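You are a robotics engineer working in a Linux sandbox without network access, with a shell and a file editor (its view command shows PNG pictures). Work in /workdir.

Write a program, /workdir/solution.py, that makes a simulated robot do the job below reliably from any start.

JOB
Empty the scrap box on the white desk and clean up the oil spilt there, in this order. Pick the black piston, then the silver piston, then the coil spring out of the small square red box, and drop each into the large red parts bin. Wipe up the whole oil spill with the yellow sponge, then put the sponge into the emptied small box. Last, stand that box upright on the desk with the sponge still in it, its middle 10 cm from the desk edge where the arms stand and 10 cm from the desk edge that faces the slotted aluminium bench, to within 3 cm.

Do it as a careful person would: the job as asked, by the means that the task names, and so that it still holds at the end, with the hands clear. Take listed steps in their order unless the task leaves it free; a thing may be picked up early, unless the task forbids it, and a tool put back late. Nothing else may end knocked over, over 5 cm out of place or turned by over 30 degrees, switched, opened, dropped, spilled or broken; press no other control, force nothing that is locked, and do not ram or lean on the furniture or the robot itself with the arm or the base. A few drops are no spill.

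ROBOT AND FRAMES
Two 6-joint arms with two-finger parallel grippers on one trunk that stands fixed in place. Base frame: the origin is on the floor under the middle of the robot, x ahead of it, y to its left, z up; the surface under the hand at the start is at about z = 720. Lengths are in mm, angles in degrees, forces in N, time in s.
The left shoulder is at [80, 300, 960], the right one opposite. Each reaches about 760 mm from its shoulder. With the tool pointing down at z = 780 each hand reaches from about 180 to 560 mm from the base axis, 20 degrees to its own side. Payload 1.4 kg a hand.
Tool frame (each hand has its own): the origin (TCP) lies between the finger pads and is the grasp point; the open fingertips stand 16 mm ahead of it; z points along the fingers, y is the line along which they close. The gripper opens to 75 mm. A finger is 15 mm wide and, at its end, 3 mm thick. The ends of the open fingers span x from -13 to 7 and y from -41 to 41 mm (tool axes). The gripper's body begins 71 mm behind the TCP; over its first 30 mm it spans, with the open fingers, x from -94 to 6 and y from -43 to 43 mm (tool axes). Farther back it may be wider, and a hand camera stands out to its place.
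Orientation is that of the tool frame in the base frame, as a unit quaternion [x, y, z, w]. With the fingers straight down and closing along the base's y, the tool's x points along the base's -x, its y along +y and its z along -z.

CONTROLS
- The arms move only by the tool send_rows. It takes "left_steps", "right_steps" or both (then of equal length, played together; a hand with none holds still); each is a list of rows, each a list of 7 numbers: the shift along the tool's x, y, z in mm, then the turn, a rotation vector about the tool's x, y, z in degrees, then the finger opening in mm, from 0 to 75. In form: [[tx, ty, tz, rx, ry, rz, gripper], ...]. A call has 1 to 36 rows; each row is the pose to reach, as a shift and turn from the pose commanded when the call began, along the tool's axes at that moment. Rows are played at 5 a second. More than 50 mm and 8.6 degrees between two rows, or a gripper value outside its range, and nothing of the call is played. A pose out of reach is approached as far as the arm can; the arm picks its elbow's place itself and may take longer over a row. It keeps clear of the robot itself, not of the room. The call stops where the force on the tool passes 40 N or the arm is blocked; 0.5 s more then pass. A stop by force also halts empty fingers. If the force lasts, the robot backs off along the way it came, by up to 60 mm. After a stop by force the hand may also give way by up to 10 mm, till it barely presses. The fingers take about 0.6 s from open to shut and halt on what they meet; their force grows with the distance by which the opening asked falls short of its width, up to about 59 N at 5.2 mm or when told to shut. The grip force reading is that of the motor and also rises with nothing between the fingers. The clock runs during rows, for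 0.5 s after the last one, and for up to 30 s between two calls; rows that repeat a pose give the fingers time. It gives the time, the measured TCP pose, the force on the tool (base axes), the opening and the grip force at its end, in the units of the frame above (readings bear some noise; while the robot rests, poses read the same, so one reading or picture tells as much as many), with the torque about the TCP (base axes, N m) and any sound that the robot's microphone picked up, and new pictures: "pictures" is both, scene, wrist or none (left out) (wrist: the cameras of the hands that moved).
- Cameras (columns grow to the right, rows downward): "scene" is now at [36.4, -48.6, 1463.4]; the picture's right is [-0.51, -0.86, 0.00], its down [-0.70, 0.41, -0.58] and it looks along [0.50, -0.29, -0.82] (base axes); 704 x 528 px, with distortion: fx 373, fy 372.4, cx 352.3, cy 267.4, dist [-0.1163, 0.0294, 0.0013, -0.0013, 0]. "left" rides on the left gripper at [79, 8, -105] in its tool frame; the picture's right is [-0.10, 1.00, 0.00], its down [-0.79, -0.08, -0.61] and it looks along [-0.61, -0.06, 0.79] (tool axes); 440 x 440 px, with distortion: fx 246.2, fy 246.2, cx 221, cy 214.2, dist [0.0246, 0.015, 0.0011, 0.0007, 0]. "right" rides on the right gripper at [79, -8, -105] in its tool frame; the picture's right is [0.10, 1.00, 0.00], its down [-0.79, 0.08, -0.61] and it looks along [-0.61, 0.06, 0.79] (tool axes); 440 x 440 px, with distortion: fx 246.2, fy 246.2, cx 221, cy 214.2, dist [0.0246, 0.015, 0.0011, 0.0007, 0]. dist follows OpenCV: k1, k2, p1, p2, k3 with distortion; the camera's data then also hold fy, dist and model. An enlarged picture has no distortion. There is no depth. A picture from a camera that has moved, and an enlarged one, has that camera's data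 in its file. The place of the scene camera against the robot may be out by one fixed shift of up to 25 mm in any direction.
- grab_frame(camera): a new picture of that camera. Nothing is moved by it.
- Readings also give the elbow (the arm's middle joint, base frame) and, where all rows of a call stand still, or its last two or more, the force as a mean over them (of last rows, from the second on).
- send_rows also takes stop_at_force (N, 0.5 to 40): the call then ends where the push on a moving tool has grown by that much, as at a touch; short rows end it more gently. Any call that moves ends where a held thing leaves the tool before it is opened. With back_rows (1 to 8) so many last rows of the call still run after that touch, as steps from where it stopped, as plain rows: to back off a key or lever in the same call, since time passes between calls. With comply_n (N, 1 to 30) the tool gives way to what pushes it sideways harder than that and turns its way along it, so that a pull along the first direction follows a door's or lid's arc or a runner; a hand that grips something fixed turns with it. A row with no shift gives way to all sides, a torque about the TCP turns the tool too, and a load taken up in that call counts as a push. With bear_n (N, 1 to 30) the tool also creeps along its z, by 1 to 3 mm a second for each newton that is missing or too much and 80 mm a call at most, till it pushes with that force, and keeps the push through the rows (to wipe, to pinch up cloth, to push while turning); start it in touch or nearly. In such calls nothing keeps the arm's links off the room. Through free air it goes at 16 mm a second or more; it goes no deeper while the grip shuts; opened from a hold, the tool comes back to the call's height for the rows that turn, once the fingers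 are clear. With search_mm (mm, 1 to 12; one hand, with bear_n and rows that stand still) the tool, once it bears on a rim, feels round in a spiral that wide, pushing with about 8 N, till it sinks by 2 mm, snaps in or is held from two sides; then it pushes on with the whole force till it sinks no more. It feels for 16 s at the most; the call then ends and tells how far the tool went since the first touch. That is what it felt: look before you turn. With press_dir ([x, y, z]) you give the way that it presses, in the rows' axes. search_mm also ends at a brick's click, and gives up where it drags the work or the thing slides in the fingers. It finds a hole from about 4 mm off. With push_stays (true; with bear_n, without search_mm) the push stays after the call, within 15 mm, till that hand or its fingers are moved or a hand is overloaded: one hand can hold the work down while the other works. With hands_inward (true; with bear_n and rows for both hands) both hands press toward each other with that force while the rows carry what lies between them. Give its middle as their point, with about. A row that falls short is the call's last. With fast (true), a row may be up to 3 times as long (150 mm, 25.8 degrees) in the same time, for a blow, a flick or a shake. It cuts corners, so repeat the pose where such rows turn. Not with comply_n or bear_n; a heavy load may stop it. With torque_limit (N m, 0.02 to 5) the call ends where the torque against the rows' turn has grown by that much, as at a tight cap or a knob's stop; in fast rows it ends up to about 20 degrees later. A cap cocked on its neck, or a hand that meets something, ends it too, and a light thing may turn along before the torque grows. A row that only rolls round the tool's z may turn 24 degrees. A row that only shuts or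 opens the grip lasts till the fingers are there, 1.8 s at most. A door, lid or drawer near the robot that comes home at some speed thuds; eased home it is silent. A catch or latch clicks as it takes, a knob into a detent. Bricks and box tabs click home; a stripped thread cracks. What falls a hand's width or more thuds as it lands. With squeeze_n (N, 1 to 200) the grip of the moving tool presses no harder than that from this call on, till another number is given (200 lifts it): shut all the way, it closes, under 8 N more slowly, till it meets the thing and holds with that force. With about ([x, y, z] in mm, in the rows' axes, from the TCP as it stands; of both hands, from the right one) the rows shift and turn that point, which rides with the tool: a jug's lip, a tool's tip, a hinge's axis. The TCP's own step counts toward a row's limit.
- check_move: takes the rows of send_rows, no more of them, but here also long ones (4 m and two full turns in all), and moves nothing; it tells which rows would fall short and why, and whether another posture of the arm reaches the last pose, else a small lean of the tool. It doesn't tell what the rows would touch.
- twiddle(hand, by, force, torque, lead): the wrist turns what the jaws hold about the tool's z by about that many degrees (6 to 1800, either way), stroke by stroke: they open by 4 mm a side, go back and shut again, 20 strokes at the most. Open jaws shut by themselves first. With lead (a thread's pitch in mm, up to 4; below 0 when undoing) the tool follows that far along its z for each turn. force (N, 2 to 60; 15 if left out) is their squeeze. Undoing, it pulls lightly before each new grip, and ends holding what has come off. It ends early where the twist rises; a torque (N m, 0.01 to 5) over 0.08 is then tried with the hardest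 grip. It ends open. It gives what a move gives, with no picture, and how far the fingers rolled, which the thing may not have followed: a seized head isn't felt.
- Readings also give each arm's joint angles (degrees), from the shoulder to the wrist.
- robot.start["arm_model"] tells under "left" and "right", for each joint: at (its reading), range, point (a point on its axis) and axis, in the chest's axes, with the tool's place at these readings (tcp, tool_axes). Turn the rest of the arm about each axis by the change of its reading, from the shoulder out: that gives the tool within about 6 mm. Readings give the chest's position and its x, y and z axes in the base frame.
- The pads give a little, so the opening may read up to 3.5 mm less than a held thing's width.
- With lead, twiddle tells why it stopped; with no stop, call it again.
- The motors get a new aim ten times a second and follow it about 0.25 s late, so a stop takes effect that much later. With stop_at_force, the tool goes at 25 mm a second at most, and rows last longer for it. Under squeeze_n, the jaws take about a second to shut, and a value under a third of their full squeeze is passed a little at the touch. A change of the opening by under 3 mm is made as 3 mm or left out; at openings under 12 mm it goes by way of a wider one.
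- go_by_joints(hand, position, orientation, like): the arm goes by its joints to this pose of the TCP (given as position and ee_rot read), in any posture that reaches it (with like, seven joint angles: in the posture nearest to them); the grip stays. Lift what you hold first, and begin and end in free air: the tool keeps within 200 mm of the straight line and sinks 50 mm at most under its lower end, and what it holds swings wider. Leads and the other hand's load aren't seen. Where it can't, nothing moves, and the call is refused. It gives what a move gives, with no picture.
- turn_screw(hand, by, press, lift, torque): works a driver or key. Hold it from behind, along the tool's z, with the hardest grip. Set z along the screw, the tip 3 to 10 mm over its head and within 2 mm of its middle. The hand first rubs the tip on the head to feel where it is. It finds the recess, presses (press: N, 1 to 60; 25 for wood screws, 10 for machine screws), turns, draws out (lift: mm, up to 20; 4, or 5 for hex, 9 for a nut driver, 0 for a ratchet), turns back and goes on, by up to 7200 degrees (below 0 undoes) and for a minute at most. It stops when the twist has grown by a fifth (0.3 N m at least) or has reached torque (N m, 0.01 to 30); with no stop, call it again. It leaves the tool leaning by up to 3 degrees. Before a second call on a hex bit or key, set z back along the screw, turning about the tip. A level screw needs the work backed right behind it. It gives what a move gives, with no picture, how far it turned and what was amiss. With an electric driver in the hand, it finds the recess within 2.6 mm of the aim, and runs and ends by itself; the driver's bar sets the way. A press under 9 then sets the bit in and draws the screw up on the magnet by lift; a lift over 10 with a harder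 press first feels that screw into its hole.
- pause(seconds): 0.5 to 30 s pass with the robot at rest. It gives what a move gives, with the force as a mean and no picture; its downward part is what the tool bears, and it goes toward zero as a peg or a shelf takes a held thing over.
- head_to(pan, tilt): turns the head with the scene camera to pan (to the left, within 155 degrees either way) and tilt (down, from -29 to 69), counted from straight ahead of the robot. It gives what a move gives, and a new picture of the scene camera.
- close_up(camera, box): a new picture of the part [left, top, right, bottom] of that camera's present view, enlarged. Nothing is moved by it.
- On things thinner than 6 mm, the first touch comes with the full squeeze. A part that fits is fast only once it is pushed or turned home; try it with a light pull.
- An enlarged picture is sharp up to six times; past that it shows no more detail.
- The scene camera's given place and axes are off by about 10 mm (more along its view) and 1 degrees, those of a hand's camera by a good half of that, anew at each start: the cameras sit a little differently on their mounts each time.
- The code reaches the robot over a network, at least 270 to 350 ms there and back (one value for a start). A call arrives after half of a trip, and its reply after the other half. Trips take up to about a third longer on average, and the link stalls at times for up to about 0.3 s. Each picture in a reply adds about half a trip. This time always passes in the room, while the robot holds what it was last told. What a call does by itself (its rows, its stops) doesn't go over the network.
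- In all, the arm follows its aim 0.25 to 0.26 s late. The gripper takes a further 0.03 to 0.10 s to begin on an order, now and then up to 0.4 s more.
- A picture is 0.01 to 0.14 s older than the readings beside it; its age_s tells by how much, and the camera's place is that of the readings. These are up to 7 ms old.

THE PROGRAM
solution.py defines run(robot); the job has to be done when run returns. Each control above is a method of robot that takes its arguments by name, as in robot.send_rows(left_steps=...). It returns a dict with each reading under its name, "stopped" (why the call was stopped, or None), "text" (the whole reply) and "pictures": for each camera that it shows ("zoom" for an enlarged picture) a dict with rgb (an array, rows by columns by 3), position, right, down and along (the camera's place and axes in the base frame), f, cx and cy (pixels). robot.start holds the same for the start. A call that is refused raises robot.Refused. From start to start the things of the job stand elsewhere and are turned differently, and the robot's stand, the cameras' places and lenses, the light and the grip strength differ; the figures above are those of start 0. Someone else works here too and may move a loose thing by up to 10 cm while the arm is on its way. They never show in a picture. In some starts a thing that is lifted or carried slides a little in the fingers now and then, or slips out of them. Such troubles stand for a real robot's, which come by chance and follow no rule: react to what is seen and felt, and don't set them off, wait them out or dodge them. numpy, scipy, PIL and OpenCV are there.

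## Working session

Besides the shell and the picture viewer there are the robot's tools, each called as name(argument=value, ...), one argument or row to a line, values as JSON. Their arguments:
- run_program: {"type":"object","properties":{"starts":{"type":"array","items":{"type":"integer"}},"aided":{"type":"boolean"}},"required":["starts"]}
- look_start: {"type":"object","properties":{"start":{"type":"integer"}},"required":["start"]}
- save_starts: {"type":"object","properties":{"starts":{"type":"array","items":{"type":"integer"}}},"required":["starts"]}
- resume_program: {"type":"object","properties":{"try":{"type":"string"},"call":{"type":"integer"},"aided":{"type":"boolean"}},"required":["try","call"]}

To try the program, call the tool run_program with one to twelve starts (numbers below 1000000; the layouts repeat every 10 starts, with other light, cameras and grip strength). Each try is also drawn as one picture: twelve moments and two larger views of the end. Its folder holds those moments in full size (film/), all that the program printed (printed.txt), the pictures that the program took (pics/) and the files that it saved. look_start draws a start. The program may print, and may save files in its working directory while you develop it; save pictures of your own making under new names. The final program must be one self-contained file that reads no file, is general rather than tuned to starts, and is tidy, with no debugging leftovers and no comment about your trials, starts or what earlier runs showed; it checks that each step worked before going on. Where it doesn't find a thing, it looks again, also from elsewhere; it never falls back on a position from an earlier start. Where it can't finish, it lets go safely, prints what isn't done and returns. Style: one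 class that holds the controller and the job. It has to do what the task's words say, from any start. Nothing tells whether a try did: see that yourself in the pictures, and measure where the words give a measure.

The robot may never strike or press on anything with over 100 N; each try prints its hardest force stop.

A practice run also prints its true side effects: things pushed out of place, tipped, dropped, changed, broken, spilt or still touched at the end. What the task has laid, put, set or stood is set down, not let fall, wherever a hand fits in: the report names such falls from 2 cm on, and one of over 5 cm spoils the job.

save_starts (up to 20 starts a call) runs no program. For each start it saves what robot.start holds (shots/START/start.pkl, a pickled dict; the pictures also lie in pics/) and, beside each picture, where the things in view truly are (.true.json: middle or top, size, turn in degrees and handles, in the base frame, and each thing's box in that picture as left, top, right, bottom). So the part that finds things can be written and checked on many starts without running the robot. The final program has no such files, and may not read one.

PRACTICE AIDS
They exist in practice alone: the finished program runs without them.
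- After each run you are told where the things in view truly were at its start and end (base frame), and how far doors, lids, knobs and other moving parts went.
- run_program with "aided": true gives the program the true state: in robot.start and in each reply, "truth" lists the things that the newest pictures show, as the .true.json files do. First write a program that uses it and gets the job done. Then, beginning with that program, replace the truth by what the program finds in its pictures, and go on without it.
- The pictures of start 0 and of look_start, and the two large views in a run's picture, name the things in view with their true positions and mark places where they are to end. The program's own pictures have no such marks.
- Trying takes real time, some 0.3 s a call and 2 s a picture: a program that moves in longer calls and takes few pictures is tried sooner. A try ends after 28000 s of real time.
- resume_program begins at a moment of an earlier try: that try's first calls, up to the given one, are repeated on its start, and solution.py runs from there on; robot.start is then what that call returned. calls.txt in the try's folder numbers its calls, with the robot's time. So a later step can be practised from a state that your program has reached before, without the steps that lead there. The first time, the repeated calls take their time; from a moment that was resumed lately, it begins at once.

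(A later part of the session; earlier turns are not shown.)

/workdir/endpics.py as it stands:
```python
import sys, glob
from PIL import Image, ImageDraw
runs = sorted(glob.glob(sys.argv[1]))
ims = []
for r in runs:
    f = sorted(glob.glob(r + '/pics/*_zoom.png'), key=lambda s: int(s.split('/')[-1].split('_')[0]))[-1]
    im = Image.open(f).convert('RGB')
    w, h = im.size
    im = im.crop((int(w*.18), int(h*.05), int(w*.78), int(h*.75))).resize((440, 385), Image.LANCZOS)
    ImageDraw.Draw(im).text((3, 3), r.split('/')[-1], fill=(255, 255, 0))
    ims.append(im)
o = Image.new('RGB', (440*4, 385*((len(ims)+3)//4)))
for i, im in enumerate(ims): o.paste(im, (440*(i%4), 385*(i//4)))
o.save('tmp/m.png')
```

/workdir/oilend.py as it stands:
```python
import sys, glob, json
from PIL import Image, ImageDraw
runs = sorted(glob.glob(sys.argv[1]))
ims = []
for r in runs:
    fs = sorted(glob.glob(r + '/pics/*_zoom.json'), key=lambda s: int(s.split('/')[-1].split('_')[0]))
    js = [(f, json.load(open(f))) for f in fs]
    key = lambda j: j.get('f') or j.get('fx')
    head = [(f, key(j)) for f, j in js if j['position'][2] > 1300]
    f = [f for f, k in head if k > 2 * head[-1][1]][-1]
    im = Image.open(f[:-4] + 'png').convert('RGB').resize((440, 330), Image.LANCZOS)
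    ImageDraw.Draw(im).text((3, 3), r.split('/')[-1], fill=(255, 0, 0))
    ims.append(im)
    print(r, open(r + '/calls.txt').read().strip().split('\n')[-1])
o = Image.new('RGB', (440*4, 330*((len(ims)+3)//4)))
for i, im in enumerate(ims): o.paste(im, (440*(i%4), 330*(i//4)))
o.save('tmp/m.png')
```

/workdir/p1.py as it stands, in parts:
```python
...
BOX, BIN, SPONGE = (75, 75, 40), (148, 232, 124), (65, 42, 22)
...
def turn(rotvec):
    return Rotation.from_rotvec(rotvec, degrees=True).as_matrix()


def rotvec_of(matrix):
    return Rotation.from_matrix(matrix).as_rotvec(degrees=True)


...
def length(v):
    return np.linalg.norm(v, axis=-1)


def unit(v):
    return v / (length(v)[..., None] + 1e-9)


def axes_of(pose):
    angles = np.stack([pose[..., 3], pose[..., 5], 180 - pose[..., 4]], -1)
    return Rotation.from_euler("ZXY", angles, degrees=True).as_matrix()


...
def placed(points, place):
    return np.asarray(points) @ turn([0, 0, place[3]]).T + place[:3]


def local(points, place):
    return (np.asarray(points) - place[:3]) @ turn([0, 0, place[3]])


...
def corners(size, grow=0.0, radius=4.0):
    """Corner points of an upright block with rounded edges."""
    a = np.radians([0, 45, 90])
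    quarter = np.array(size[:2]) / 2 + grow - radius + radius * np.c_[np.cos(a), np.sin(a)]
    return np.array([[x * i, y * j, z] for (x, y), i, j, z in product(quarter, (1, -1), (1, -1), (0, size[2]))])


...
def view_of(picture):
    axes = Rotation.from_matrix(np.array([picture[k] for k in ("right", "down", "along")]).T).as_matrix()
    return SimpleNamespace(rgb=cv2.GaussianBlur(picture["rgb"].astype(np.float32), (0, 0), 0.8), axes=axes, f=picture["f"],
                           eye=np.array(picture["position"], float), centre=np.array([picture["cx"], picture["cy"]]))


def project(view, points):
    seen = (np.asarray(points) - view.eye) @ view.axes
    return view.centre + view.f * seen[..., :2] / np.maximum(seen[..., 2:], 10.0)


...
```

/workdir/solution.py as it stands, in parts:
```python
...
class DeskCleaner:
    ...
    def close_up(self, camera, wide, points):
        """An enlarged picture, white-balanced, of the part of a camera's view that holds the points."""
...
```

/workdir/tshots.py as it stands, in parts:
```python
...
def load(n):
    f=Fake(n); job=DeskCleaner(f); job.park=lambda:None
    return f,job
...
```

run_program(
  starts=[3210,4211,5212,6213,7214,8215,9216,10217,11218,12219],
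)

```text
start 3210: the program ran to its end; ended at 368 s after 142 calls; force stops 0; side effects: none; picture: runs/041_start3210/film.png
truly, at the start (base frame, mm): large piston middle [439.0, -233.0, 735.0], turned 163.0 degrees; parts bin middle [630.0, -118.0, 784.0], turned 93.0 degrees; small piston middle [398.0, -255.0, 735.0], turned 163.0 degrees; coil spring middle [429.0, -265.0, 732.0], turned 163.0 degrees; sponge middle [320.0, -170.0, 731.0]; reject box middle [419.0, -244.0, 740.0], turned 163.0 degrees; white desk top [520.0, -150.0, 720.0], turned -180.0 degrees; narrow-bore barrel middle [380.0, 614.0, 816.0], turned 79.0 degrees; wide-bore barrel middle [436.0, 614.0, 816.0], turned 42.0 degrees; cap pusher middle [655.0, 417.0, 840.0], slid to 0.0 (shut 0.0, open 74.0); barrel tray middle [380.0, 670.0, 805.0], turned -180.0 degrees; space bar middle [551.0, -520.0, 744.0], slid to -0.0 (shut 0.0, open 2.0)
truly, at the end (base frame, mm): parts bin middle [631.0, -117.0, 783.0], turned 93.0 degrees; coil spring middle [637.0, -113.0, 732.0], turned 165.0 degrees; sponge middle [362.0, -71.0, 735.0]; reject box middle [364.0, -70.0, 740.0], turned 156.0 degrees; white desk top [520.0, -150.0, 720.0], turned -180.0 degrees; space bar middle [551.0, -520.0, 744.0], slid to -0.0 (shut 0.0, open 2.0); sticky note middle [476.0, -659.0, 744.0], turned -89.0 degrees; laptop middle [569.0, -545.0, 736.0], turned -93.0 degrees; narrow-bore barrel middle [380.0, 614.0, 816.0], turned 79.0 degrees; wide-bore barrel middle [436.0, 614.0, 816.0], turned 42.0 degrees; escape key middle [654.0, -403.0, 744.0], slid to -0.0 (shut 0.0, open 2.0); cap pusher middle [655.0, 417.0, 840.0], slid to 0.0 (shut 0.0, open 74.0); enter key middle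 [585.0, -649.0, 744.0], slid to -0.0 (shut 0.0, open 2.0); barrel tray middle [380.0, 670.0, 805.0], turned -180.0 degrees
truly, parts that move: cap pusher slides from 0 (shut) to 74 (open) mm: 0 at the start, 0 to 0 on the way, 0 at the end; space bar slides from 0 (shut) to 2 (open) mm: -0 at the start, -0 to -0 on the way, -0 at the end; escape key slides from 0 (shut) to 2 (open) mm: -0 at the start, -0 to -0 on the way, -0 at the end; enter key slides from 0 (shut) to 2 (open) mm: -0 at the start, -0 to -0 on the way, -0 at the end; laptop lid turns from 0 (shut) to 130 (open) degrees: 112 at the start, 112 to 112 on the way, 112 at the end
The job is done.

start 4211: the program ran to its end; ended at 356 s after 142 calls; force stops 0; side effects: none; picture: runs/041_start4211/film.png
truly, at the start (base frame, mm): large piston middle [332.0, -252.0, 735.0], turned 78.0 degrees; parts bin middle [645.0, -135.0, 782.0], turned 74.0 degrees; small piston middle [307.0, -213.0, 735.0], turned 77.0 degrees; coil spring middle [300.0, -245.0, 732.0], turned 78.0 degrees; sponge middle [320.0, -120.0, 731.0]; reject box middle [320.0, -233.0, 740.0], turned 78.0 degrees; white desk top [520.0, -100.0, 720.0], turned -180.0 degrees; space bar middle [551.0, -470.0, 744.0], slid to -0.0 (shut 0.0, open 2.0); escape key middle [654.0, -353.0, 744.0], slid to -0.0 (shut 0.0, open 2.0); laptop middle [569.0, -495.0, 736.0], turned -93.0 degrees; hex bolt middle [661.0, -166.0, 728.0], turned -51.0 degrees; network cable middle [536.0, -28.0, 727.0]; hex bolt middle [674.0, -117.0, 728.0], turned 16.0 degrees; hex bolt middle [700.0, -177.0, 728.0], turned 175.0 degrees; enter key middle [585.0, -599.0, 744.0], slid to -0.0 (shut 0.0, open 2.0); hex bolt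 middle [714.0, -129.0, 728.0], turned -118.0 degrees
truly, at the end (base frame, mm): large piston middle [707.0, -160.0, 731.0], turned -116.0 degrees; parts bin middle [645.0, -135.0, 782.0], turned 74.0 degrees; small piston middle [697.0, -105.0, 730.0], turned 99.0 degrees; coil spring middle [687.0, -91.0, 732.0], turned 59.0 degrees; sponge middle [358.0, -15.0, 735.0]; reject box middle [359.0, -13.0, 740.0], turned 72.0 degrees; white desk top [520.0, -100.0, 720.0], turned -180.0 degrees; space bar middle [551.0, -470.0, 744.0], slid to -0.0 (shut 0.0, open 2.0); sticky note middle [476.0, -609.0, 744.0], turned -89.0 degrees; laptop middle [569.0, -495.0, 736.0], turned -93.0 degrees; network cable middle [536.0, -28.0, 727.0]; small piston middle [788.0, 292.0, 828.0], turned -180.0 degrees; large piston middle [788.0, 318.0, 828.0], turned -180.0 degrees; enter key middle [585.0, -599.0, 744.0], slid to -0.0 (shut 0.0, open 2.0); escape key middle [654.0, -353.0, 744.0], slid to -0.0 (shut 0.0, open 2.0); small piston middle [814.0, 292.0, 828.0], turned -180.0 degrees
truly, parts that move: space bar slides from 0 (shut) to 2 (open) mm: -0 at the start, -0 to -0 on the way, -0 at the end; escape key slides from 0 (shut) to 2 (open) mm: -0 at the start, -0 to -0 on the way, -0 at the end; enter key slides from 0 (shut) to 2 (open) mm: -0 at the start, -0 to -0 on the way, -0 at the end; laptop lid turns from 0 (shut) to 130 (open) degrees: 112 at the start, 112 to 112 on the way, 112 at the end
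The job is done.

start 5212: the program ran to its end; ended at 382 s after 145 calls; force stops 0; side effects: none; picture: runs/041_start5212/film.png
truly, at the start (base frame, mm): large piston middle [436.0, -215.0, 735.0], turned -144.0 degrees; parts bin middle [640.0, -61.0, 783.0], turned 22.0 degrees; small piston middle [429.0, -261.0, 735.0], turned -144.0 degrees; coil spring middle [456.0, -241.0, 732.0], turned -144.0 degrees; sponge middle [370.0, -170.0, 731.0]; reject box middle [433.0, -237.0, 740.0], turned -144.0 degrees; white desk top [570.0, -150.0, 720.0], turned -180.0 degrees; space bar middle [601.0, -520.0, 744.0], slid to -0.0 (shut 0.0, open 2.0); network cable middle [587.0, -77.0, 727.0]; escape key middle [704.0, -403.0, 744.0], slid to -0.0 (shut 0.0, open 2.0); laptop middle [619.0, -545.0, 736.0], turned -93.0 degrees; hex bolt middle [687.0, -112.0, 729.0], turned -169.0 degrees; hex bolt middle [672.0, -73.0, 729.0], turned -35.0 degrees; hex bolt middle [655.0, -33.0, 729.0], turned 99.0 degrees; sticky note middle [526.0, -659.0, 744.0], turned -89.0 degrees; hex bolt middle [639.0, 5.0, 729.0], turned -128.0 degrees
truly, at the end (base frame, mm): large piston middle [678.0, -60.0, 733.0], turned -46.0 degrees; parts bin middle [640.0, -61.0, 783.0], turned 22.0 degrees; small piston middle [651.0, -10.0, 731.0], turned -60.0 degrees; sponge middle [412.0, -70.0, 735.0]; reject box middle [411.0, -71.0, 740.0], turned -144.0 degrees; white desk top [570.0, -150.0, 720.0], turned -180.0 degrees; barrel tray middle [430.0, 670.0, 805.0], turned -180.0 degrees; space bar middle [601.0, -520.0, 744.0], slid to -0.0 (shut 0.0, open 2.0); sticky note middle [526.0, -659.0, 744.0], turned -89.0 degrees; hex bolt middle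 [639.0, 5.0, 729.0], turned -129.0 degrees; laptop middle [619.0, -545.0, 736.0], turned -93.0 degrees; large piston middle [838.0, 268.0, 828.0], turned -180.0 degrees; small piston middle [838.0, 242.0, 828.0], turned -180.0 degrees
truly, parts that move: space bar slides from 0 (shut) to 2 (open) mm: -0 at the start, -0 to -0 on the way, -0 at the end; escape key slides from 0 (shut) to 2 (open) mm: -0 at the start, -0 to -0 on the way, -0 at the end; enter key slides from 0 (shut) to 2 (open) mm: -0 at the start, -0 to -0 on the way, -0 at the end; laptop lid turns from 0 (shut) to 130 (open) degrees: 112 at the start, 112 to 112 on the way, 112 at the end
The job is done.

start 6213: the program ran to its end; ended at 423 s after 174 calls; force stops 0; side effects: none; picture: runs/041_start6213/film.png
truly, at the start (base frame, mm): large piston middle [509.0, -269.0, 735.0], turned -102.0 degrees; parts bin middle [762.0, -130.0, 782.0], turned 14.0 degrees; small piston middle [534.0, -308.0, 735.0], turned -102.0 degrees; coil spring middle [541.0, -276.0, 732.0], turned -102.0 degrees; sponge middle [420.0, -220.0, 731.0]; reject box middle [521.0, -288.0, 740.0], turned -102.0 degrees; white desk top [620.0, -200.0, 720.0], turned -180.0 degrees; wide-bore barrel middle [424.0, 564.0, 816.0], turned 116.0 degrees; narrow-bore barrel middle [480.0, 564.0, 816.0], turned 79.0 degrees; wide-bore barrel middle [536.0, 564.0, 816.0], turned 42.0 degrees; network cable middle [636.0, -128.0, 727.0]; barrel tray middle [480.0, 620.0, 805.0], turned -180.0 degrees; cap pusher middle [755.0, 367.0, 840.0], slid to 0.0 (shut 0.0, open 74.0); space bar middle [651.0, -570.0, 744.0], slid to -0.0 (shut 0.0, open 2.0); laptop middle [669.0, -595.0, 736.0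], turned -93.0 degrees
truly, at the end (base frame, mm): parts bin middle [762.0, -130.0, 782.0], turned 13.0 degrees; sponge middle [467.0, -116.0, 735.0]; reject box middle [466.0, -122.0, 740.0], turned -97.0 degrees; white desk top [620.0, -200.0, 720.0], turned -180.0 degrees; wide-bore barrel middle [424.0, 564.0, 816.0], turned 116.0 degrees; narrow-bore barrel middle [480.0, 564.0, 816.0], turned 79.0 degrees; wide-bore barrel middle [536.0, 564.0, 816.0], turned 42.0 degrees; barrel tray middle [480.0, 620.0, 805.0], turned -180.0 degrees; wide-bore barrel middle [536.0, 620.0, 816.0], turned -69.0 degrees; cap pusher middle [755.0, 367.0, 840.0], slid to 0.0 (shut 0.0, open 74.0); space bar middle [651.0, -570.0, 744.0], slid to -0.0 (shut 0.0, open 2.0)
truly, parts that move: cap pusher slides from 0 (shut) to 74 (open) mm: 0 at the start, 0 to 0 on the way, 0 at the end; space bar slides from 0 (shut) to 2 (open) mm: -0 at the start, -0 to -0 on the way, -0 at the end; escape key slides from 0 (shut) to 2 (open) mm: -0 at the start, -0 to -0 on the way, -0 at the end; enter key slides from 0 (shut) to 2 (open) mm: -0 at the start, -0 to -0 on the way, -0 at the end
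The job is done.

start 7214: the program ran to its end; ended at 360 s after 136 calls; force stops 0; side effects: none; picture: runs/041_start7214/film.png
truly, at the start (base frame, mm): large piston middle [348.0, -223.0, 735.0], turned -173.0 degrees; parts bin middle [622.0, -133.0, 784.0], turned -141.0 degrees; small piston middle [319.0, -260.0, 735.0], turned -173.0 degrees; coil spring middle [352.0, -256.0, 732.0], turned -173.0 degrees; sponge middle [320.0, -170.0, 731.0]; reject box middle [334.0, -241.0, 740.0], turned -173.0 degrees; white desk top [520.0, -150.0, 720.0], turned -180.0 degrees; space bar middle [551.0, -520.0, 744.0], slid to -0.0 (shut 0.0, open 2.0); network cable middle [536.0, -78.0, 727.0]; escape key middle [654.0, -403.0, 744.0], slid to -0.0 (shut 0.0, open 2.0); hex bolt middle [627.0, -98.0, 730.0], turned 94.0 degrees; hex bolt middle [600.0, -66.0, 731.0], turned -40.0 degrees; hex bolt middle [653.0, -132.0, 730.0], turned -132.0 degrees; laptop middle [569.0, -545.0, 736.0], turned -93.0 degrees; hex bolt middle [680.0, -164.0, 729.0], turned 2.0 degrees; large piston middle [788.0, 268.0, 828.0], turned -180.0 degrees
truly, at the end (base frame, mm): large piston middle [694.0, -141.0, 732.0], turned 38.0 degrees; parts bin middle [622.0, -133.0, 784.0], turned -141.0 degrees; small piston middle [611.0, -94.0, 733.0], turned -42.0 degrees; sponge middle [359.0, -65.0, 735.0]; reject box middle [358.0, -67.0, 740.0], turned -172.0 degrees; white desk top [520.0, -150.0, 720.0], turned -180.0 degrees; cap pusher middle [655.0, 417.0, 840.0], slid to 0.0 (shut 0.0, open 74.0); space bar middle [551.0, -520.0, 744.0], slid to -0.0 (shut 0.0, open 2.0); sticky note middle [476.0, -659.0, 744.0], turned -89.0 degrees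; laptop middle [569.0, -545.0, 736.0], turned -93.0 degrees; large piston middle [788.0, 268.0, 828.0], turned -180.0 degrees; small piston middle [788.0, 242.0, 828.0], turned -180.0 degrees; escape key middle [654.0, -403.0, 744.0], slid to -0.0 (shut 0.0, open 2.0); large piston middle [814.0, 268.0, 828.0], turned -180.0 degrees; enter key middle [585.0, -649.0, 744.0], slid to -0.0 (shut 0.0, open 2.0); small piston middle [814.0, 242.0, 828.0], turned -180.0 degrees
truly, parts that move: space bar slides from 0 (shut) to 2 (open) mm: -0 at the start, -0 to -0 on the way, -0 at the end; escape key slides from 0 (shut) to 2 (open) mm: -0 at the start, -0 to -0 on the way, -0 at the end; cap pusher slides from 0 (shut) to 74 (open) mm: 0 at the start, 0 to 0 on the way, 0 at the end; enter key slides from 0 (shut) to 2 (open) mm: -0 at the start, -0 to -0 on the way, -0 at the end; laptop lid turns from 0 (shut) to 130 (open) degrees: 112 at the start, 112 to 112 on the way, 112 at the end
The job is done.

start 8215: the program ran to its end; ended at 364 s after 141 calls; force stops 0; side effects: none; picture: runs/041_start8215/film.png
truly, at the start (base frame, mm): large piston middle [484.0, -317.0, 735.0], turned 98.0 degrees; parts bin middle [757.0, -109.0, 782.0], turned 166.0 degrees; small piston middle [447.0, -288.0, 735.0], turned 98.0 degrees; sponge middle [420.0, -220.0, 731.0]; reject box middle [466.0, -303.0, 740.0], turned 98.0 degrees; white desk top [620.0, -200.0, 720.0], turned -180.0 degrees; wide-bore barrel middle [424.0, 564.0, 816.0], turned 116.0 degrees; narrow-bore barrel middle [480.0, 564.0, 816.0], turned 79.0 degrees; wide-bore barrel middle [424.0, 620.0, 816.0], turned 5.0 degrees; wide-bore barrel middle [536.0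, 564.0, 816.0], turned 42.0 degrees; narrow-bore barrel middle [480.0, 620.0, 816.0], turned -32.0 degrees; barrel tray middle [480.0, 620.0, 805.0], turned -180.0 degrees
truly, at the end (base frame, mm): parts bin middle [757.0, -109.0, 782.0], turned 166.0 degrees; sponge middle [454.0, -114.0, 735.0]; reject box middle [455.0, -115.0, 740.0], turned 101.0 degrees; white desk top [620.0, -200.0, 720.0], turned -180.0 degrees; air shut-off valve middle [203.0, 545.0, 911.0], turned to 90.0 degrees (shut 0.0, open 90.0); wide-bore barrel middle [424.0, 564.0, 816.0], turned 116.0 degrees; narrow-bore barrel middle [480.0, 564.0, 816.0], turned 79.0 degrees; wide-bore barrel middle [424.0, 620.0, 816.0], turned 5.0 degrees; wide-bore barrel middle [536.0, 564.0, 816.0], turned 42.0 degrees; narrow-bore barrel middle [480.0, 620.0, 816.0], turned -32.0 degrees; barrel tray middle [480.0, 620.0, 805.0], turned -180.0 degrees; space bar middle [651.0, -570.0, 744.0], slid to -0.0 (shut 0.0, open 2.0); wide-bore barrel middle [424.0, 676.0, 816.0], turned -106.0 degrees
truly, parts that move: space bar slides from 0 (shut) to 2 (open) mm: -0 at the start, -0 to -0 on the way, -0 at the end; air shut-off valve turns from 0 (shut) to 90 (open) degrees: 90 at the start, 90 to 90 on the way, 90 at the end; escape key slides from 0 (shut) to 2 (open) mm: -0 at the start, -0 to -0 on the way, -0 at the end; enter key slides from 0 (shut) to 2 (open) mm: -0 at the start, -0 to -0 on the way, -0 at the end
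The job is done.

start 9216: the program ran to its end; ended at 361 s after 148 calls; force stops 0; side effects: none; picture: runs/041_start9216/film.png
truly, at the start (base frame, mm): large piston middle [488.0, -324.0, 735.0], turned 127.0 degrees; parts bin middle [693.0, -255.0, 782.0], turned 1.0 degrees; sponge middle [370.0, -220.0, 731.0]; reject box middle [466.0, -321.0, 740.0], turned 127.0 degrees; white desk top [570.0, -200.0, 720.0], turned -180.0 degrees; wide-bore barrel middle [374.0, 564.0, 816.0], turned 116.0 degrees; narrow-bore barrel middle [430.0, 564.0, 816.0], turned 79.0 degrees; wide-bore barrel middle [486.0, 564.0, 816.0], turned 42.0 degrees; cap pusher middle [705.0, 367.0, 840.0], slid to 0.0 (shut 0.0, open 74.0); wide-bore barrel middle [374.0, 620.0, 816.0], turned 5.0 degrees; narrow-bore barrel middle [430.0, 620.0, 816.0], turned -32.0 degrees; barrel tray middle [430.0, 620.0, 805.0], turned -180.0 degrees; wide-bore barrel middle [486.0, 620.0, 816.0], turned -69.0 degrees; sticky note middle [526.0, -709.0, 744.0], turned -89.0 degrees; narrow-bore barrel middle [430.0, 676.0, 816.0], turned -143.0 degrees; wide-bore barrel middle [486.0, 676.0, 816.0], turned -180.0 degrees
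truly, at the end (base frame, mm): parts bin middle [693.0, -255.0, 782.0], turned 1.0 degrees; sponge middle [409.0, -109.0, 735.0]; reject box middle [409.0, -111.0, 740.0], turned 134.0 degrees; white desk top [570.0, -200.0, 720.0], turned -180.0 degrees; wide-bore barrel middle [374.0, 564.0, 816.0], turned 116.0 degrees; narrow-bore barrel middle [430.0, 564.0, 816.0], turned 79.0 degrees; wide-bore barrel middle [486.0, 564.0, 816.0], turned 42.0 degrees; cap pusher middle [705.0, 367.0, 840.0], slid to 0.0 (shut 0.0, open 74.0); wide-bore barrel middle [374.0, 620.0, 816.0], turned 5.0 degrees; narrow-bore barrel middle [430.0, 620.0, 816.0], turned -32.0 degrees; barrel tray middle [430.0, 620.0, 805.0], turned -180.0 degrees; wide-bore barrel middle [486.0, 620.0, 816.0], turned -69.0 degrees; wide-bore barrel middle [486.0, 676.0, 816.0], turned -180.0 degrees; space bar middle [601.0, -570.0, 744.0], slid to -0.0 (shut 0.0, open 2.0); sticky note middle [526.0, -709.0, 744.0], turned -89.0 degrees; laptop middle [619.0, -595.0, 736.0], turned -93.0 degrees
truly, parts that move: cap pusher slides from 0 (shut) to 74 (open) mm: 0 at the start, 0 to 0 on the way, 0 at the end; space bar slides from 0 (shut) to 2 (open) mm: -0 at the start, -0 to -0 on the way, -0 at the end; escape key slides from 0 (shut) to 2 (open) mm: -0 at the start, -0 to -0 on the way, -0 at the end; enter key slides from 0 (shut) to 2 (open) mm: -0 at the start, -0 to -0 on the way, -0 at the end
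The job is done.

start 10217: the program ran to its end; ended at 432 s after 167 calls; force stops 0; side effects: none; picture: runs/041_start10217/film.png
truly, at the start (base frame, mm): large piston middle [326.0, -243.0, 735.0], turned 74.0 degrees; parts bin middle [654.0, -112.0, 782.0], turned -8.0 degrees; small piston middle [303.0, -202.0, 735.0], turned 74.0 degrees; coil spring middle [294.0, -234.0, 732.0], turned 74.0 degrees; sponge middle [320.0, -120.0, 731.0]; reject box middle [315.0, -223.0, 740.0], turned 74.0 degrees; white desk top [520.0, -100.0, 720.0], turned 180.0 degrees; cap pusher middle [655.0, 467.0, 840.0], slid to 0.0 (shut 0.0, open 74.0); space bar middle [551.0, -470.0, 744.0], slid to -0.0 (shut 0.0, open 2.0)
truly, at the end (base frame, mm): parts bin middle [654.0, -112.0, 782.0], turned -8.0 degrees; sponge middle [344.0, -12.0, 735.0]; reject box middle [355.0, -16.0, 740.0], turned 76.0 degrees; white desk top [520.0, -100.0, 720.0], turned 180.0 degrees; space bar middle [551.0, -470.0, 744.0], slid to -0.0 (shut 0.0, open 2.0); sticky note middle [475.0, -609.0, 744.0], turned -89.0 degrees; laptop middle [569.0, -495.0, 736.0], turned -93.0 degrees; enter key middle [584.0, -600.0, 744.0], slid to -0.0 (shut 0.0, open 2.0); escape key middle [654.0, -354.0, 744.0], slid to -0.0 (shut 0.0, open 2.0); wide-bore barrel middle [324.0, 664.0, 816.0], turned 116.0 degrees; narrow-bore barrel middle [380.0, 664.0, 816.0], turned 79.0 degrees; cap pusher middle [655.0, 467.0, 840.0], slid to 0.0 (shut 0.0, open 74.0); wide-bore barrel middle [436.0, 664.0, 816.0], turned 42.0 degrees
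truly, parts that move: cap pusher slides from 0 (shut) to 74 (open) mm: 0 at the start, 0 to 0 on the way, 0 at the end; space bar slides from 0 (shut) to 2 (open) mm: -0 at the start, -0 to -0 on the way, -0 at the end; enter key slides from 0 (shut) to 2 (open) mm: -0 at the start, -0 to -0 on the way, -0 at the end; escape key slides from 0 (shut) to 2 (open) mm: -0 at the start, -0 to -0 on the way, -0 at the end; laptop lid turns from 0 (shut) to 130 (open) degrees: 112 at the start, 112 to 112 on the way, 112 at the end
The job is done.

start 11218: the program ran to its end; ended at 374 s after 148 calls; force stops 0; side effects: none; picture: runs/041_start11218/film.png
truly, at the start (base frame, mm): large piston middle [445.0, -304.0, 735.0], turned 81.0 degrees; parts bin middle [743.0, -130.0, 782.0], turned 147.0 degrees; small piston middle [418.0, -266.0, 735.0], turned 81.0 degrees; coil spring middle [413.0, -299.0, 732.0], turned 81.0 degrees; sponge middle [420.0, -170.0, 731.0]; reject box middle [432.0, -286.0, 740.0], turned 81.0 degrees; white desk top [620.0, -150.0, 720.0], turned -180.0 degrees; wide-bore barrel middle [424.0, 614.0, 816.0], turned 116.0 degrees; narrow-bore barrel middle [480.0, 614.0, 816.0], turned 79.0 degrees; wide-bore barrel middle [424.0, 670.0, 816.0], turned 5.0 degrees; wide-bore barrel middle [536.0, 614.0, 816.0], turned 42.0 degrees
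truly, at the end (base frame, mm): parts bin middle [743.0, -130.0, 782.0], turned 147.0 degrees; sponge middle [460.0, -76.0, 735.0]; reject box middle [460.0, -74.0, 740.0], turned 88.0 degrees; white desk top [620.0, -150.0, 720.0], turned -180.0 degrees; wide-bore barrel middle [424.0, 614.0, 816.0], turned 116.0 degrees; space bar middle [651.0, -520.0, 744.0], slid to -0.0 (shut 0.0, open 2.0); narrow-bore barrel middle [480.0, 614.0, 816.0], turned 79.0 degrees; sticky note middle [576.0, -659.0, 744.0], turned -89.0 degrees; wide-bore barrel middle [536.0, 614.0, 816.0], turned 42.0 degrees
truly, parts that move: space bar slides from 0 (shut) to 2 (open) mm: -0 at the start, -0 to -0 on the way, -0 at the end; escape key slides from 0 (shut) to 2 (open) mm: -0 at the start, -0 to -0 on the way, -0 at the end; enter key slides from 0 (shut) to 2 (open) mm: -0 at the start, -0 to -0 on the way, -0 at the end; laptop lid turns from 0 (shut) to 130 (open) degrees: 112 at the start, 112 to 112 on the way, 112 at the end
The job is done.

start 12219: the program ran to its end; ended at 383 s after 152 calls; force stops 0; side effects: none; picture: runs/041_start12219/film.png
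truly, at the start (base frame, mm): large piston middle [310.0, -360.0, 735.0], turned -41.0 degrees; parts bin middle [635.0, -175.0, 782.0], turned 139.0 degrees; small piston middle [357.0, -358.0, 735.0], turned -42.0 degrees; coil spring middle [332.0, -336.0, 732.0], turned -41.0 degrees; sponge middle [320.0, -220.0, 731.0]; reject box middle [333.0, -359.0, 740.0], turned -41.0 degrees; white desk top [520.0, -200.0, 720.0], turned -180.0 degrees; cap pusher middle [655.0, 367.0, 840.0], slid to 0.0 (shut 0.0, open 74.0); network cable middle [536.0, -128.0, 727.0]; space bar middle [551.0, -570.0, 744.0], slid to -0.0 (shut 0.0, open 2.0); hex bolt middle [696.0, -143.0, 728.0], turned -120.0 degrees; laptop middle [569.0, -595.0, 736.0], turned -93.0 degrees; large piston middle [788.0, 218.0, 828.0], turned -180.0 degrees; small piston middle [788.0, 192.0, 828.0], turned -180.0 degrees; large piston middle [814.0, 218.0, 828.0], turned -180.0 degrees; small piston middle [814.0, 192.0, 828.0], turned -180.0 degrees
truly, at the end (base frame, mm): parts bin middle [635.0, -175.0, 782.0], turned 139.0 degrees; coil spring middle [649.0, -228.0, 732.0], turned -123.0 degrees; sponge middle [369.0, -117.0, 735.0]; reject box middle [367.0, -120.0, 740.0], turned -43.0 degrees; white desk top [520.0, -200.0, 720.0], turned -180.0 degrees; cap pusher middle [655.0, 367.0, 840.0], slid to 0.0 (shut 0.0, open 74.0); narrow-bore barrel middle [380.0, 564.0, 816.0], turned 79.0 degrees; wide-bore barrel middle [436.0, 564.0, 816.0], turned 42.0 degrees; wide-bore barrel middle [324.0, 564.0, 816.0], turned 116.0 degrees; narrow-bore barrel middle [380.0, 620.0, 816.0], turned -32.0 degrees; wide-bore barrel middle [436.0, 620.0, 816.0], turned -69.0 degrees; barrel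 tray middle [380.0, 620.0, 805.0], turned -180.0 degrees; space bar middle [551.0, -570.0, 744.0], slid to -0.0 (shut 0.0, open 2.0); laptop middle [569.0, -595.0, 736.0], turned -93.0 degrees; large piston middle [788.0, 218.0, 828.0], turned -180.0 degrees; sticky note middle [476.0, -709.0, 744.0], turned -89.0 degrees
truly, parts that move: cap pusher slides from 0 (shut) to 74 (open) mm: 0 at the start, 0 to 0 on the way, 0 at the end; space bar slides from 0 (shut) to 2 (open) mm: -0 at the start, -0 to -0 on the way, -0 at the end; escape key slides from 0 (shut) to 2 (open) mm: -0 at the start, -0 to -0 on the way, -0 at the end; enter key slides from 0 (shut) to 2 (open) mm: -0 at the start, -0 to -0 on the way, -0 at the end
The job is done.
```

```bash
cd /workdir && python3 oilend.py 'runs/041_*' && cp tmp/m.png tmp/oil.png && python3 endpics.py 'runs/041_*'
```

```text
runs/041_start10217 167 431.6 s close_up
runs/041_start11218 148 373.6 s close_up
runs/041_start12219 152 382.9 s close_up
runs/041_start3210 142 367.3 s close_up
runs/041_start4211 142 355.9 s close_up
runs/041_start5212 145 381.1 s close_up
runs/041_start6213 174 422.7 s close_up
runs/041_start7214 136 359.9 s close_up
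runs/041_start8215 141 363.7 s close_up
runs/041_start9216 148 360.4 s close_up
```

View /workdir/tmp/oil.png

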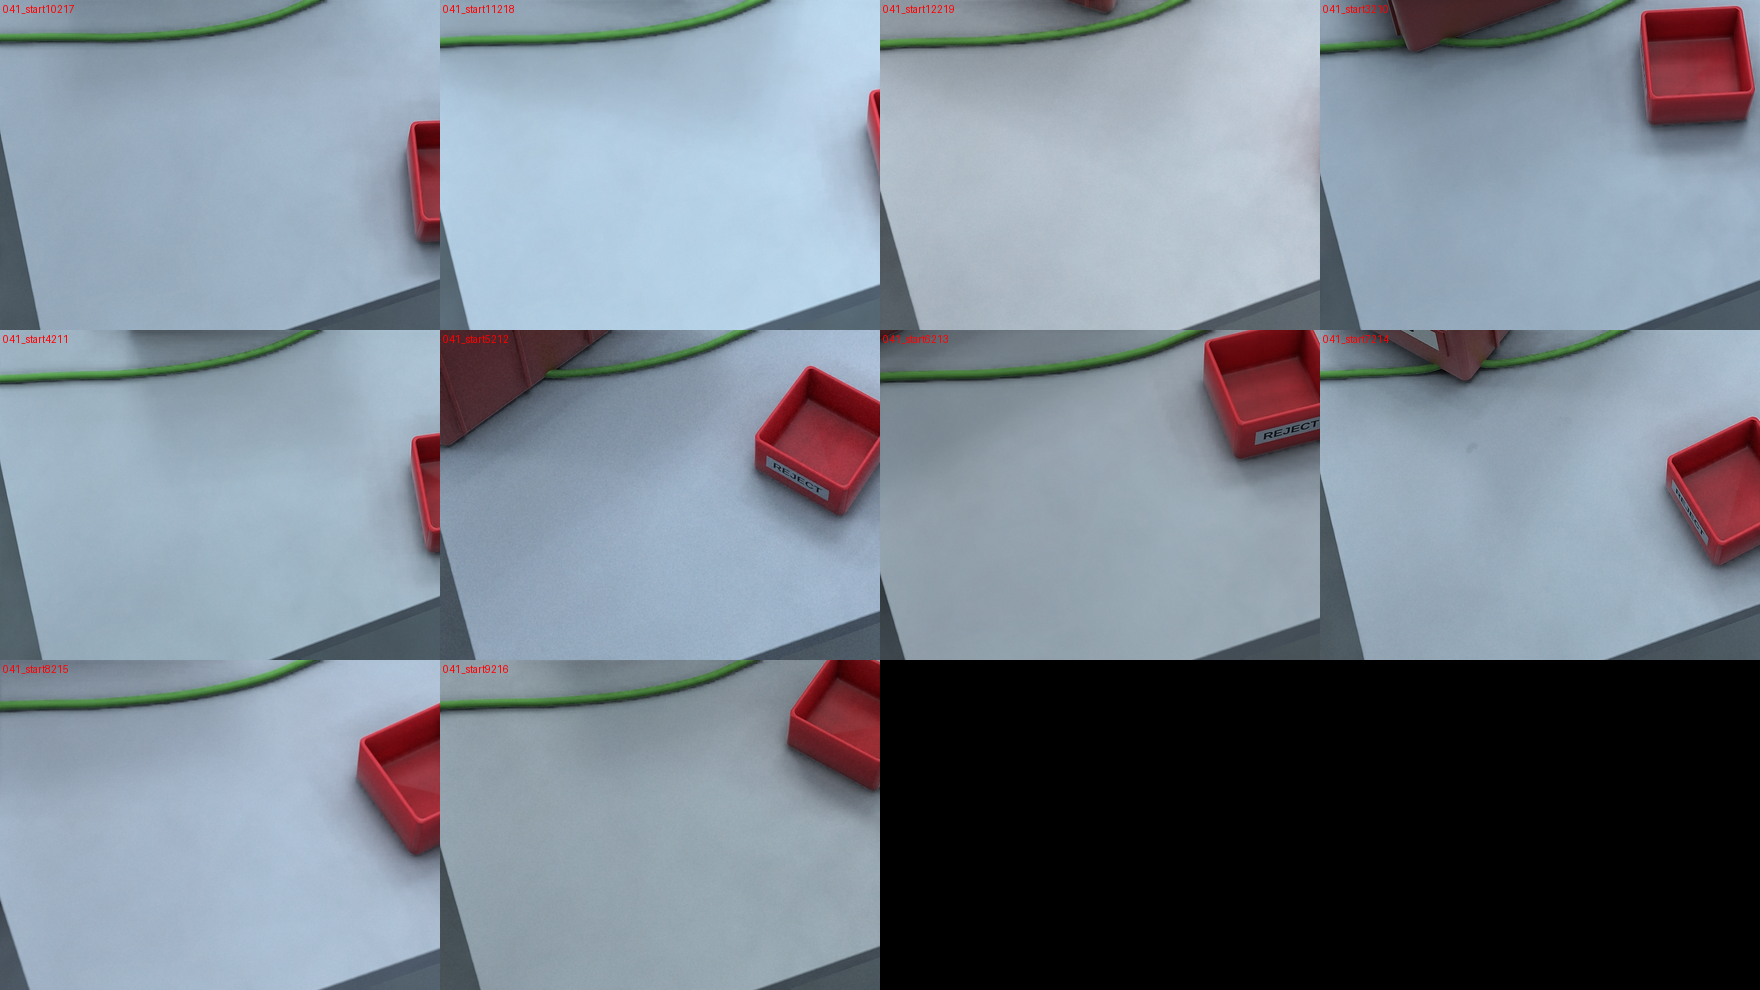

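View /workdir/tmp/m.png

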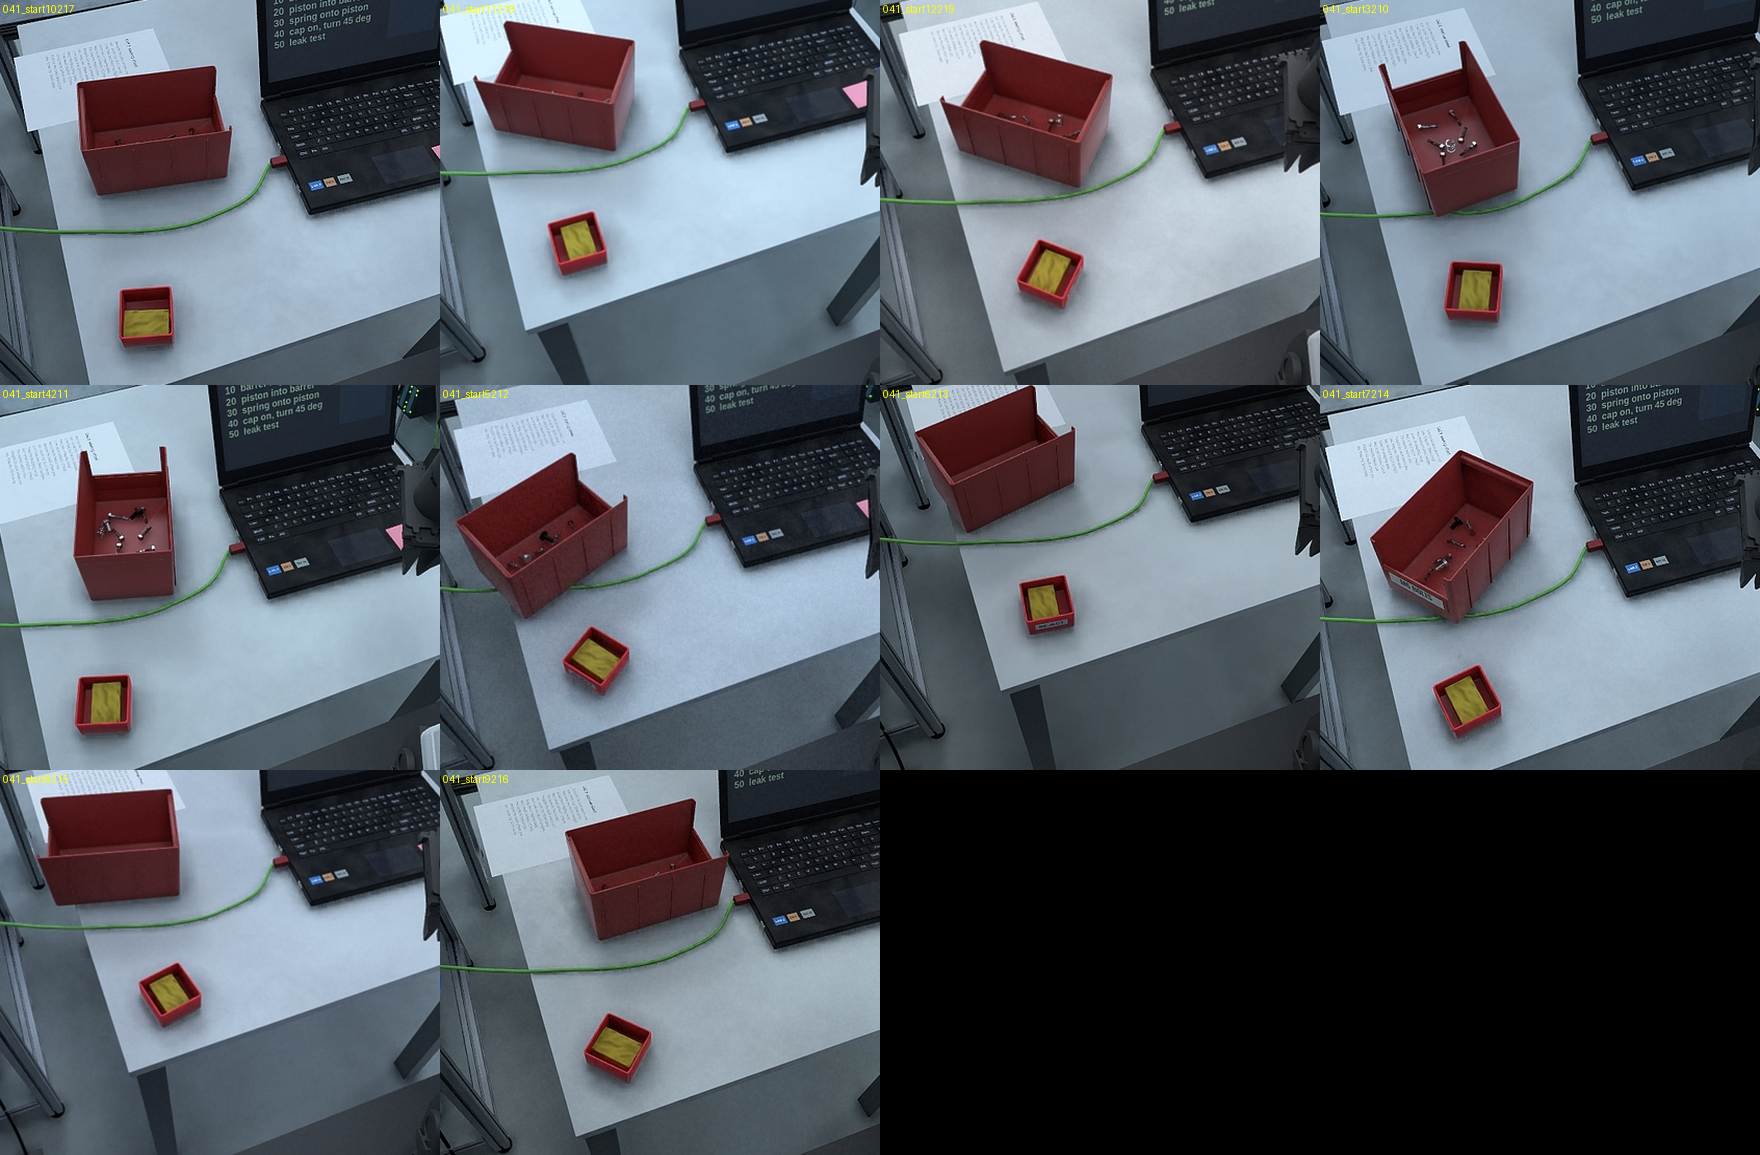

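```bash
cd /workdir && cat > tmp/speck.py <<'EOF'
import sys, glob, json, numpy as np, cv2
from PIL import Image
rows = []
for r in sys.argv[1:]:
    fs = sorted(glob.glob(r + '/pics/*_zoom.json'), key=lambda s: int(s.split('/')[-1].split('_')[0]))
    js = [(f, json.load(open(f))) for f in fs]
    key = lambda j: j.get('f') or j.get('fx')
    head = [(f, key(j)) for f, j in js if j['position'][2] > 1300]
    sel = [f for f, k in head if k > 2 * head[-1][1]][2:]
    print(r, sel)
    ims = [np.array(Image.open(f[:-4] + 'png').convert('RGB').resize((600, 450), Image.LANCZOS)) for f in (sel[0], sel[-1])]
    e = cv2.GaussianBlur(ims[1].astype(np.float32), (0, 0), 1.2)
    e = np.clip(128 + 8 * (e - cv2.GaussianBlur(e, (0, 0), 20)), 0, 255).astype(np.uint8)
    rows.append(np.hstack(ims + [e]))
Image.fromarray(np.vstack(rows)).save('tmp/m.png')
EOF
python3 tmp/speck.py runs/041_start7214 runs/032_start194
```

```text
runs/041_start7214 ['runs/041_start7214/pics/111_zoom.json', 'runs/041_start7214/pics/140_zoom.json']
runs/032_start194 ['runs/032_start194/pics/109_zoom.json', 'runs/032_start194/pics/140_zoom.json', 'runs/032_start194/pics/147_zoom.json']
```

View /workdir/tmp/m.png

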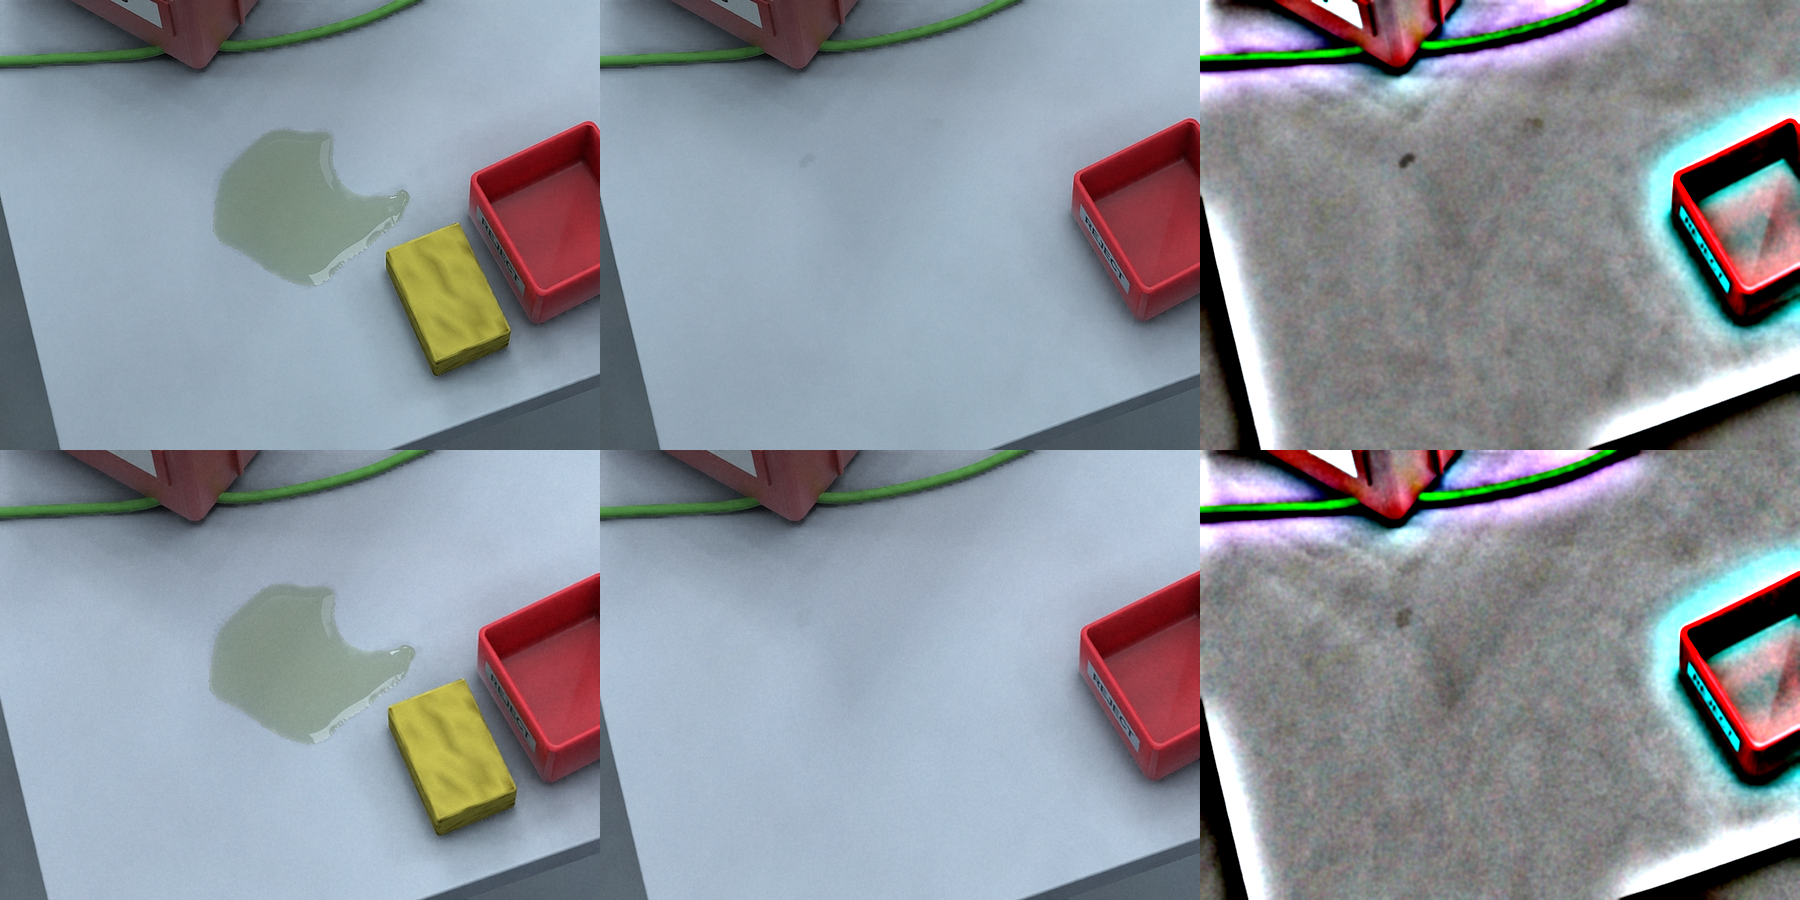

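```bash
cd /workdir && cat > exp_bin.py <<'EOF'


def run(robot):
    names = ("large piston", "small piston", "coil spring")
    found, state = {}, {"s": robot.pause(seconds=0.5)}
    def note(truth):
        b = next((t for t in truth if t["name"] == "parts bin"), None)
        if b:
            state["place"], state["tilt"] = np.r_[b["centre"][:2], 720, b["yaw"]], b["tilt"]
        for t in truth:
            if t["name"] in names and t["centre"][2] < 800:
                found.setdefault(t["name"], local(t["centre"], state["place"]).round().tolist())
    note(robot.grab_frame(camera="scene")["truth"])
    def go(back, z, pitch, roll, look=False, turn_by=0):
        place, s = state["place"], state["s"]
        way = unit(place[:2] - [80, -300])
        R1 = axes_of(np.r_[0, 0, 0, np.degrees(np.arctan2(way[1], way[0])) + turn_by, pitch, 0]) @ turn([0, 0, roll])
        p1 = np.r_[place[:2] - back * way, z]
        R0, p0 = Rotation.from_quat(s["right_ee_rot"]).as_matrix(), np.array(s["right_position"])
        d = np.r_[(p1 - p0) @ R0, rotvec_of(R0.T @ R1)]
        s = state["s"] = robot.send_rows(right_steps=[[*map(float, d * k), 75.0 if look else 0.0] for k in np.r_[np.linspace(0, 1, 30)[1:], 1]], **({"pictures": "both"} if look else {}))
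        if look:
            note(s["truth"])
            px = project(view_of(s["pictures"]["right"]), placed(corners((170, 250, 10)), state["place"])).clip(0, 440)
            if np.ptp(px, axis=0).min() > 30:
                note(robot.close_up(camera="right", box=[int(v) for v in (*px.min(0), *px.max(0))])["truth"])
        return len(found) == 3
    far = length(state["place"][:2] - [80, -300])
    pull = float(np.clip(far - 500, 60, 170))
    pitch = float(np.interp(far, [560, 700], [25, 50]))
    go(25, 920, pitch, 0)
    go(25, 815, pitch, 0)
    go(45 + pull, 815, 10, 0)
    go(25 + pull, 930, 15, 0)
    note(robot.grab_frame(camera="scene")["truth"])
    go(0, 930, 25, 105, True) or go(-20, 930, 30, 105, True, -25) or go(-30, 920, 25, 0, True) or go(0, 930, 25, -105, True)
    print("IN BIN FRAME", found, "bin tilt", state["tilt"])
EOF
cat p1.py exp_bin.py > solution.py
```

```text
(no output)
```

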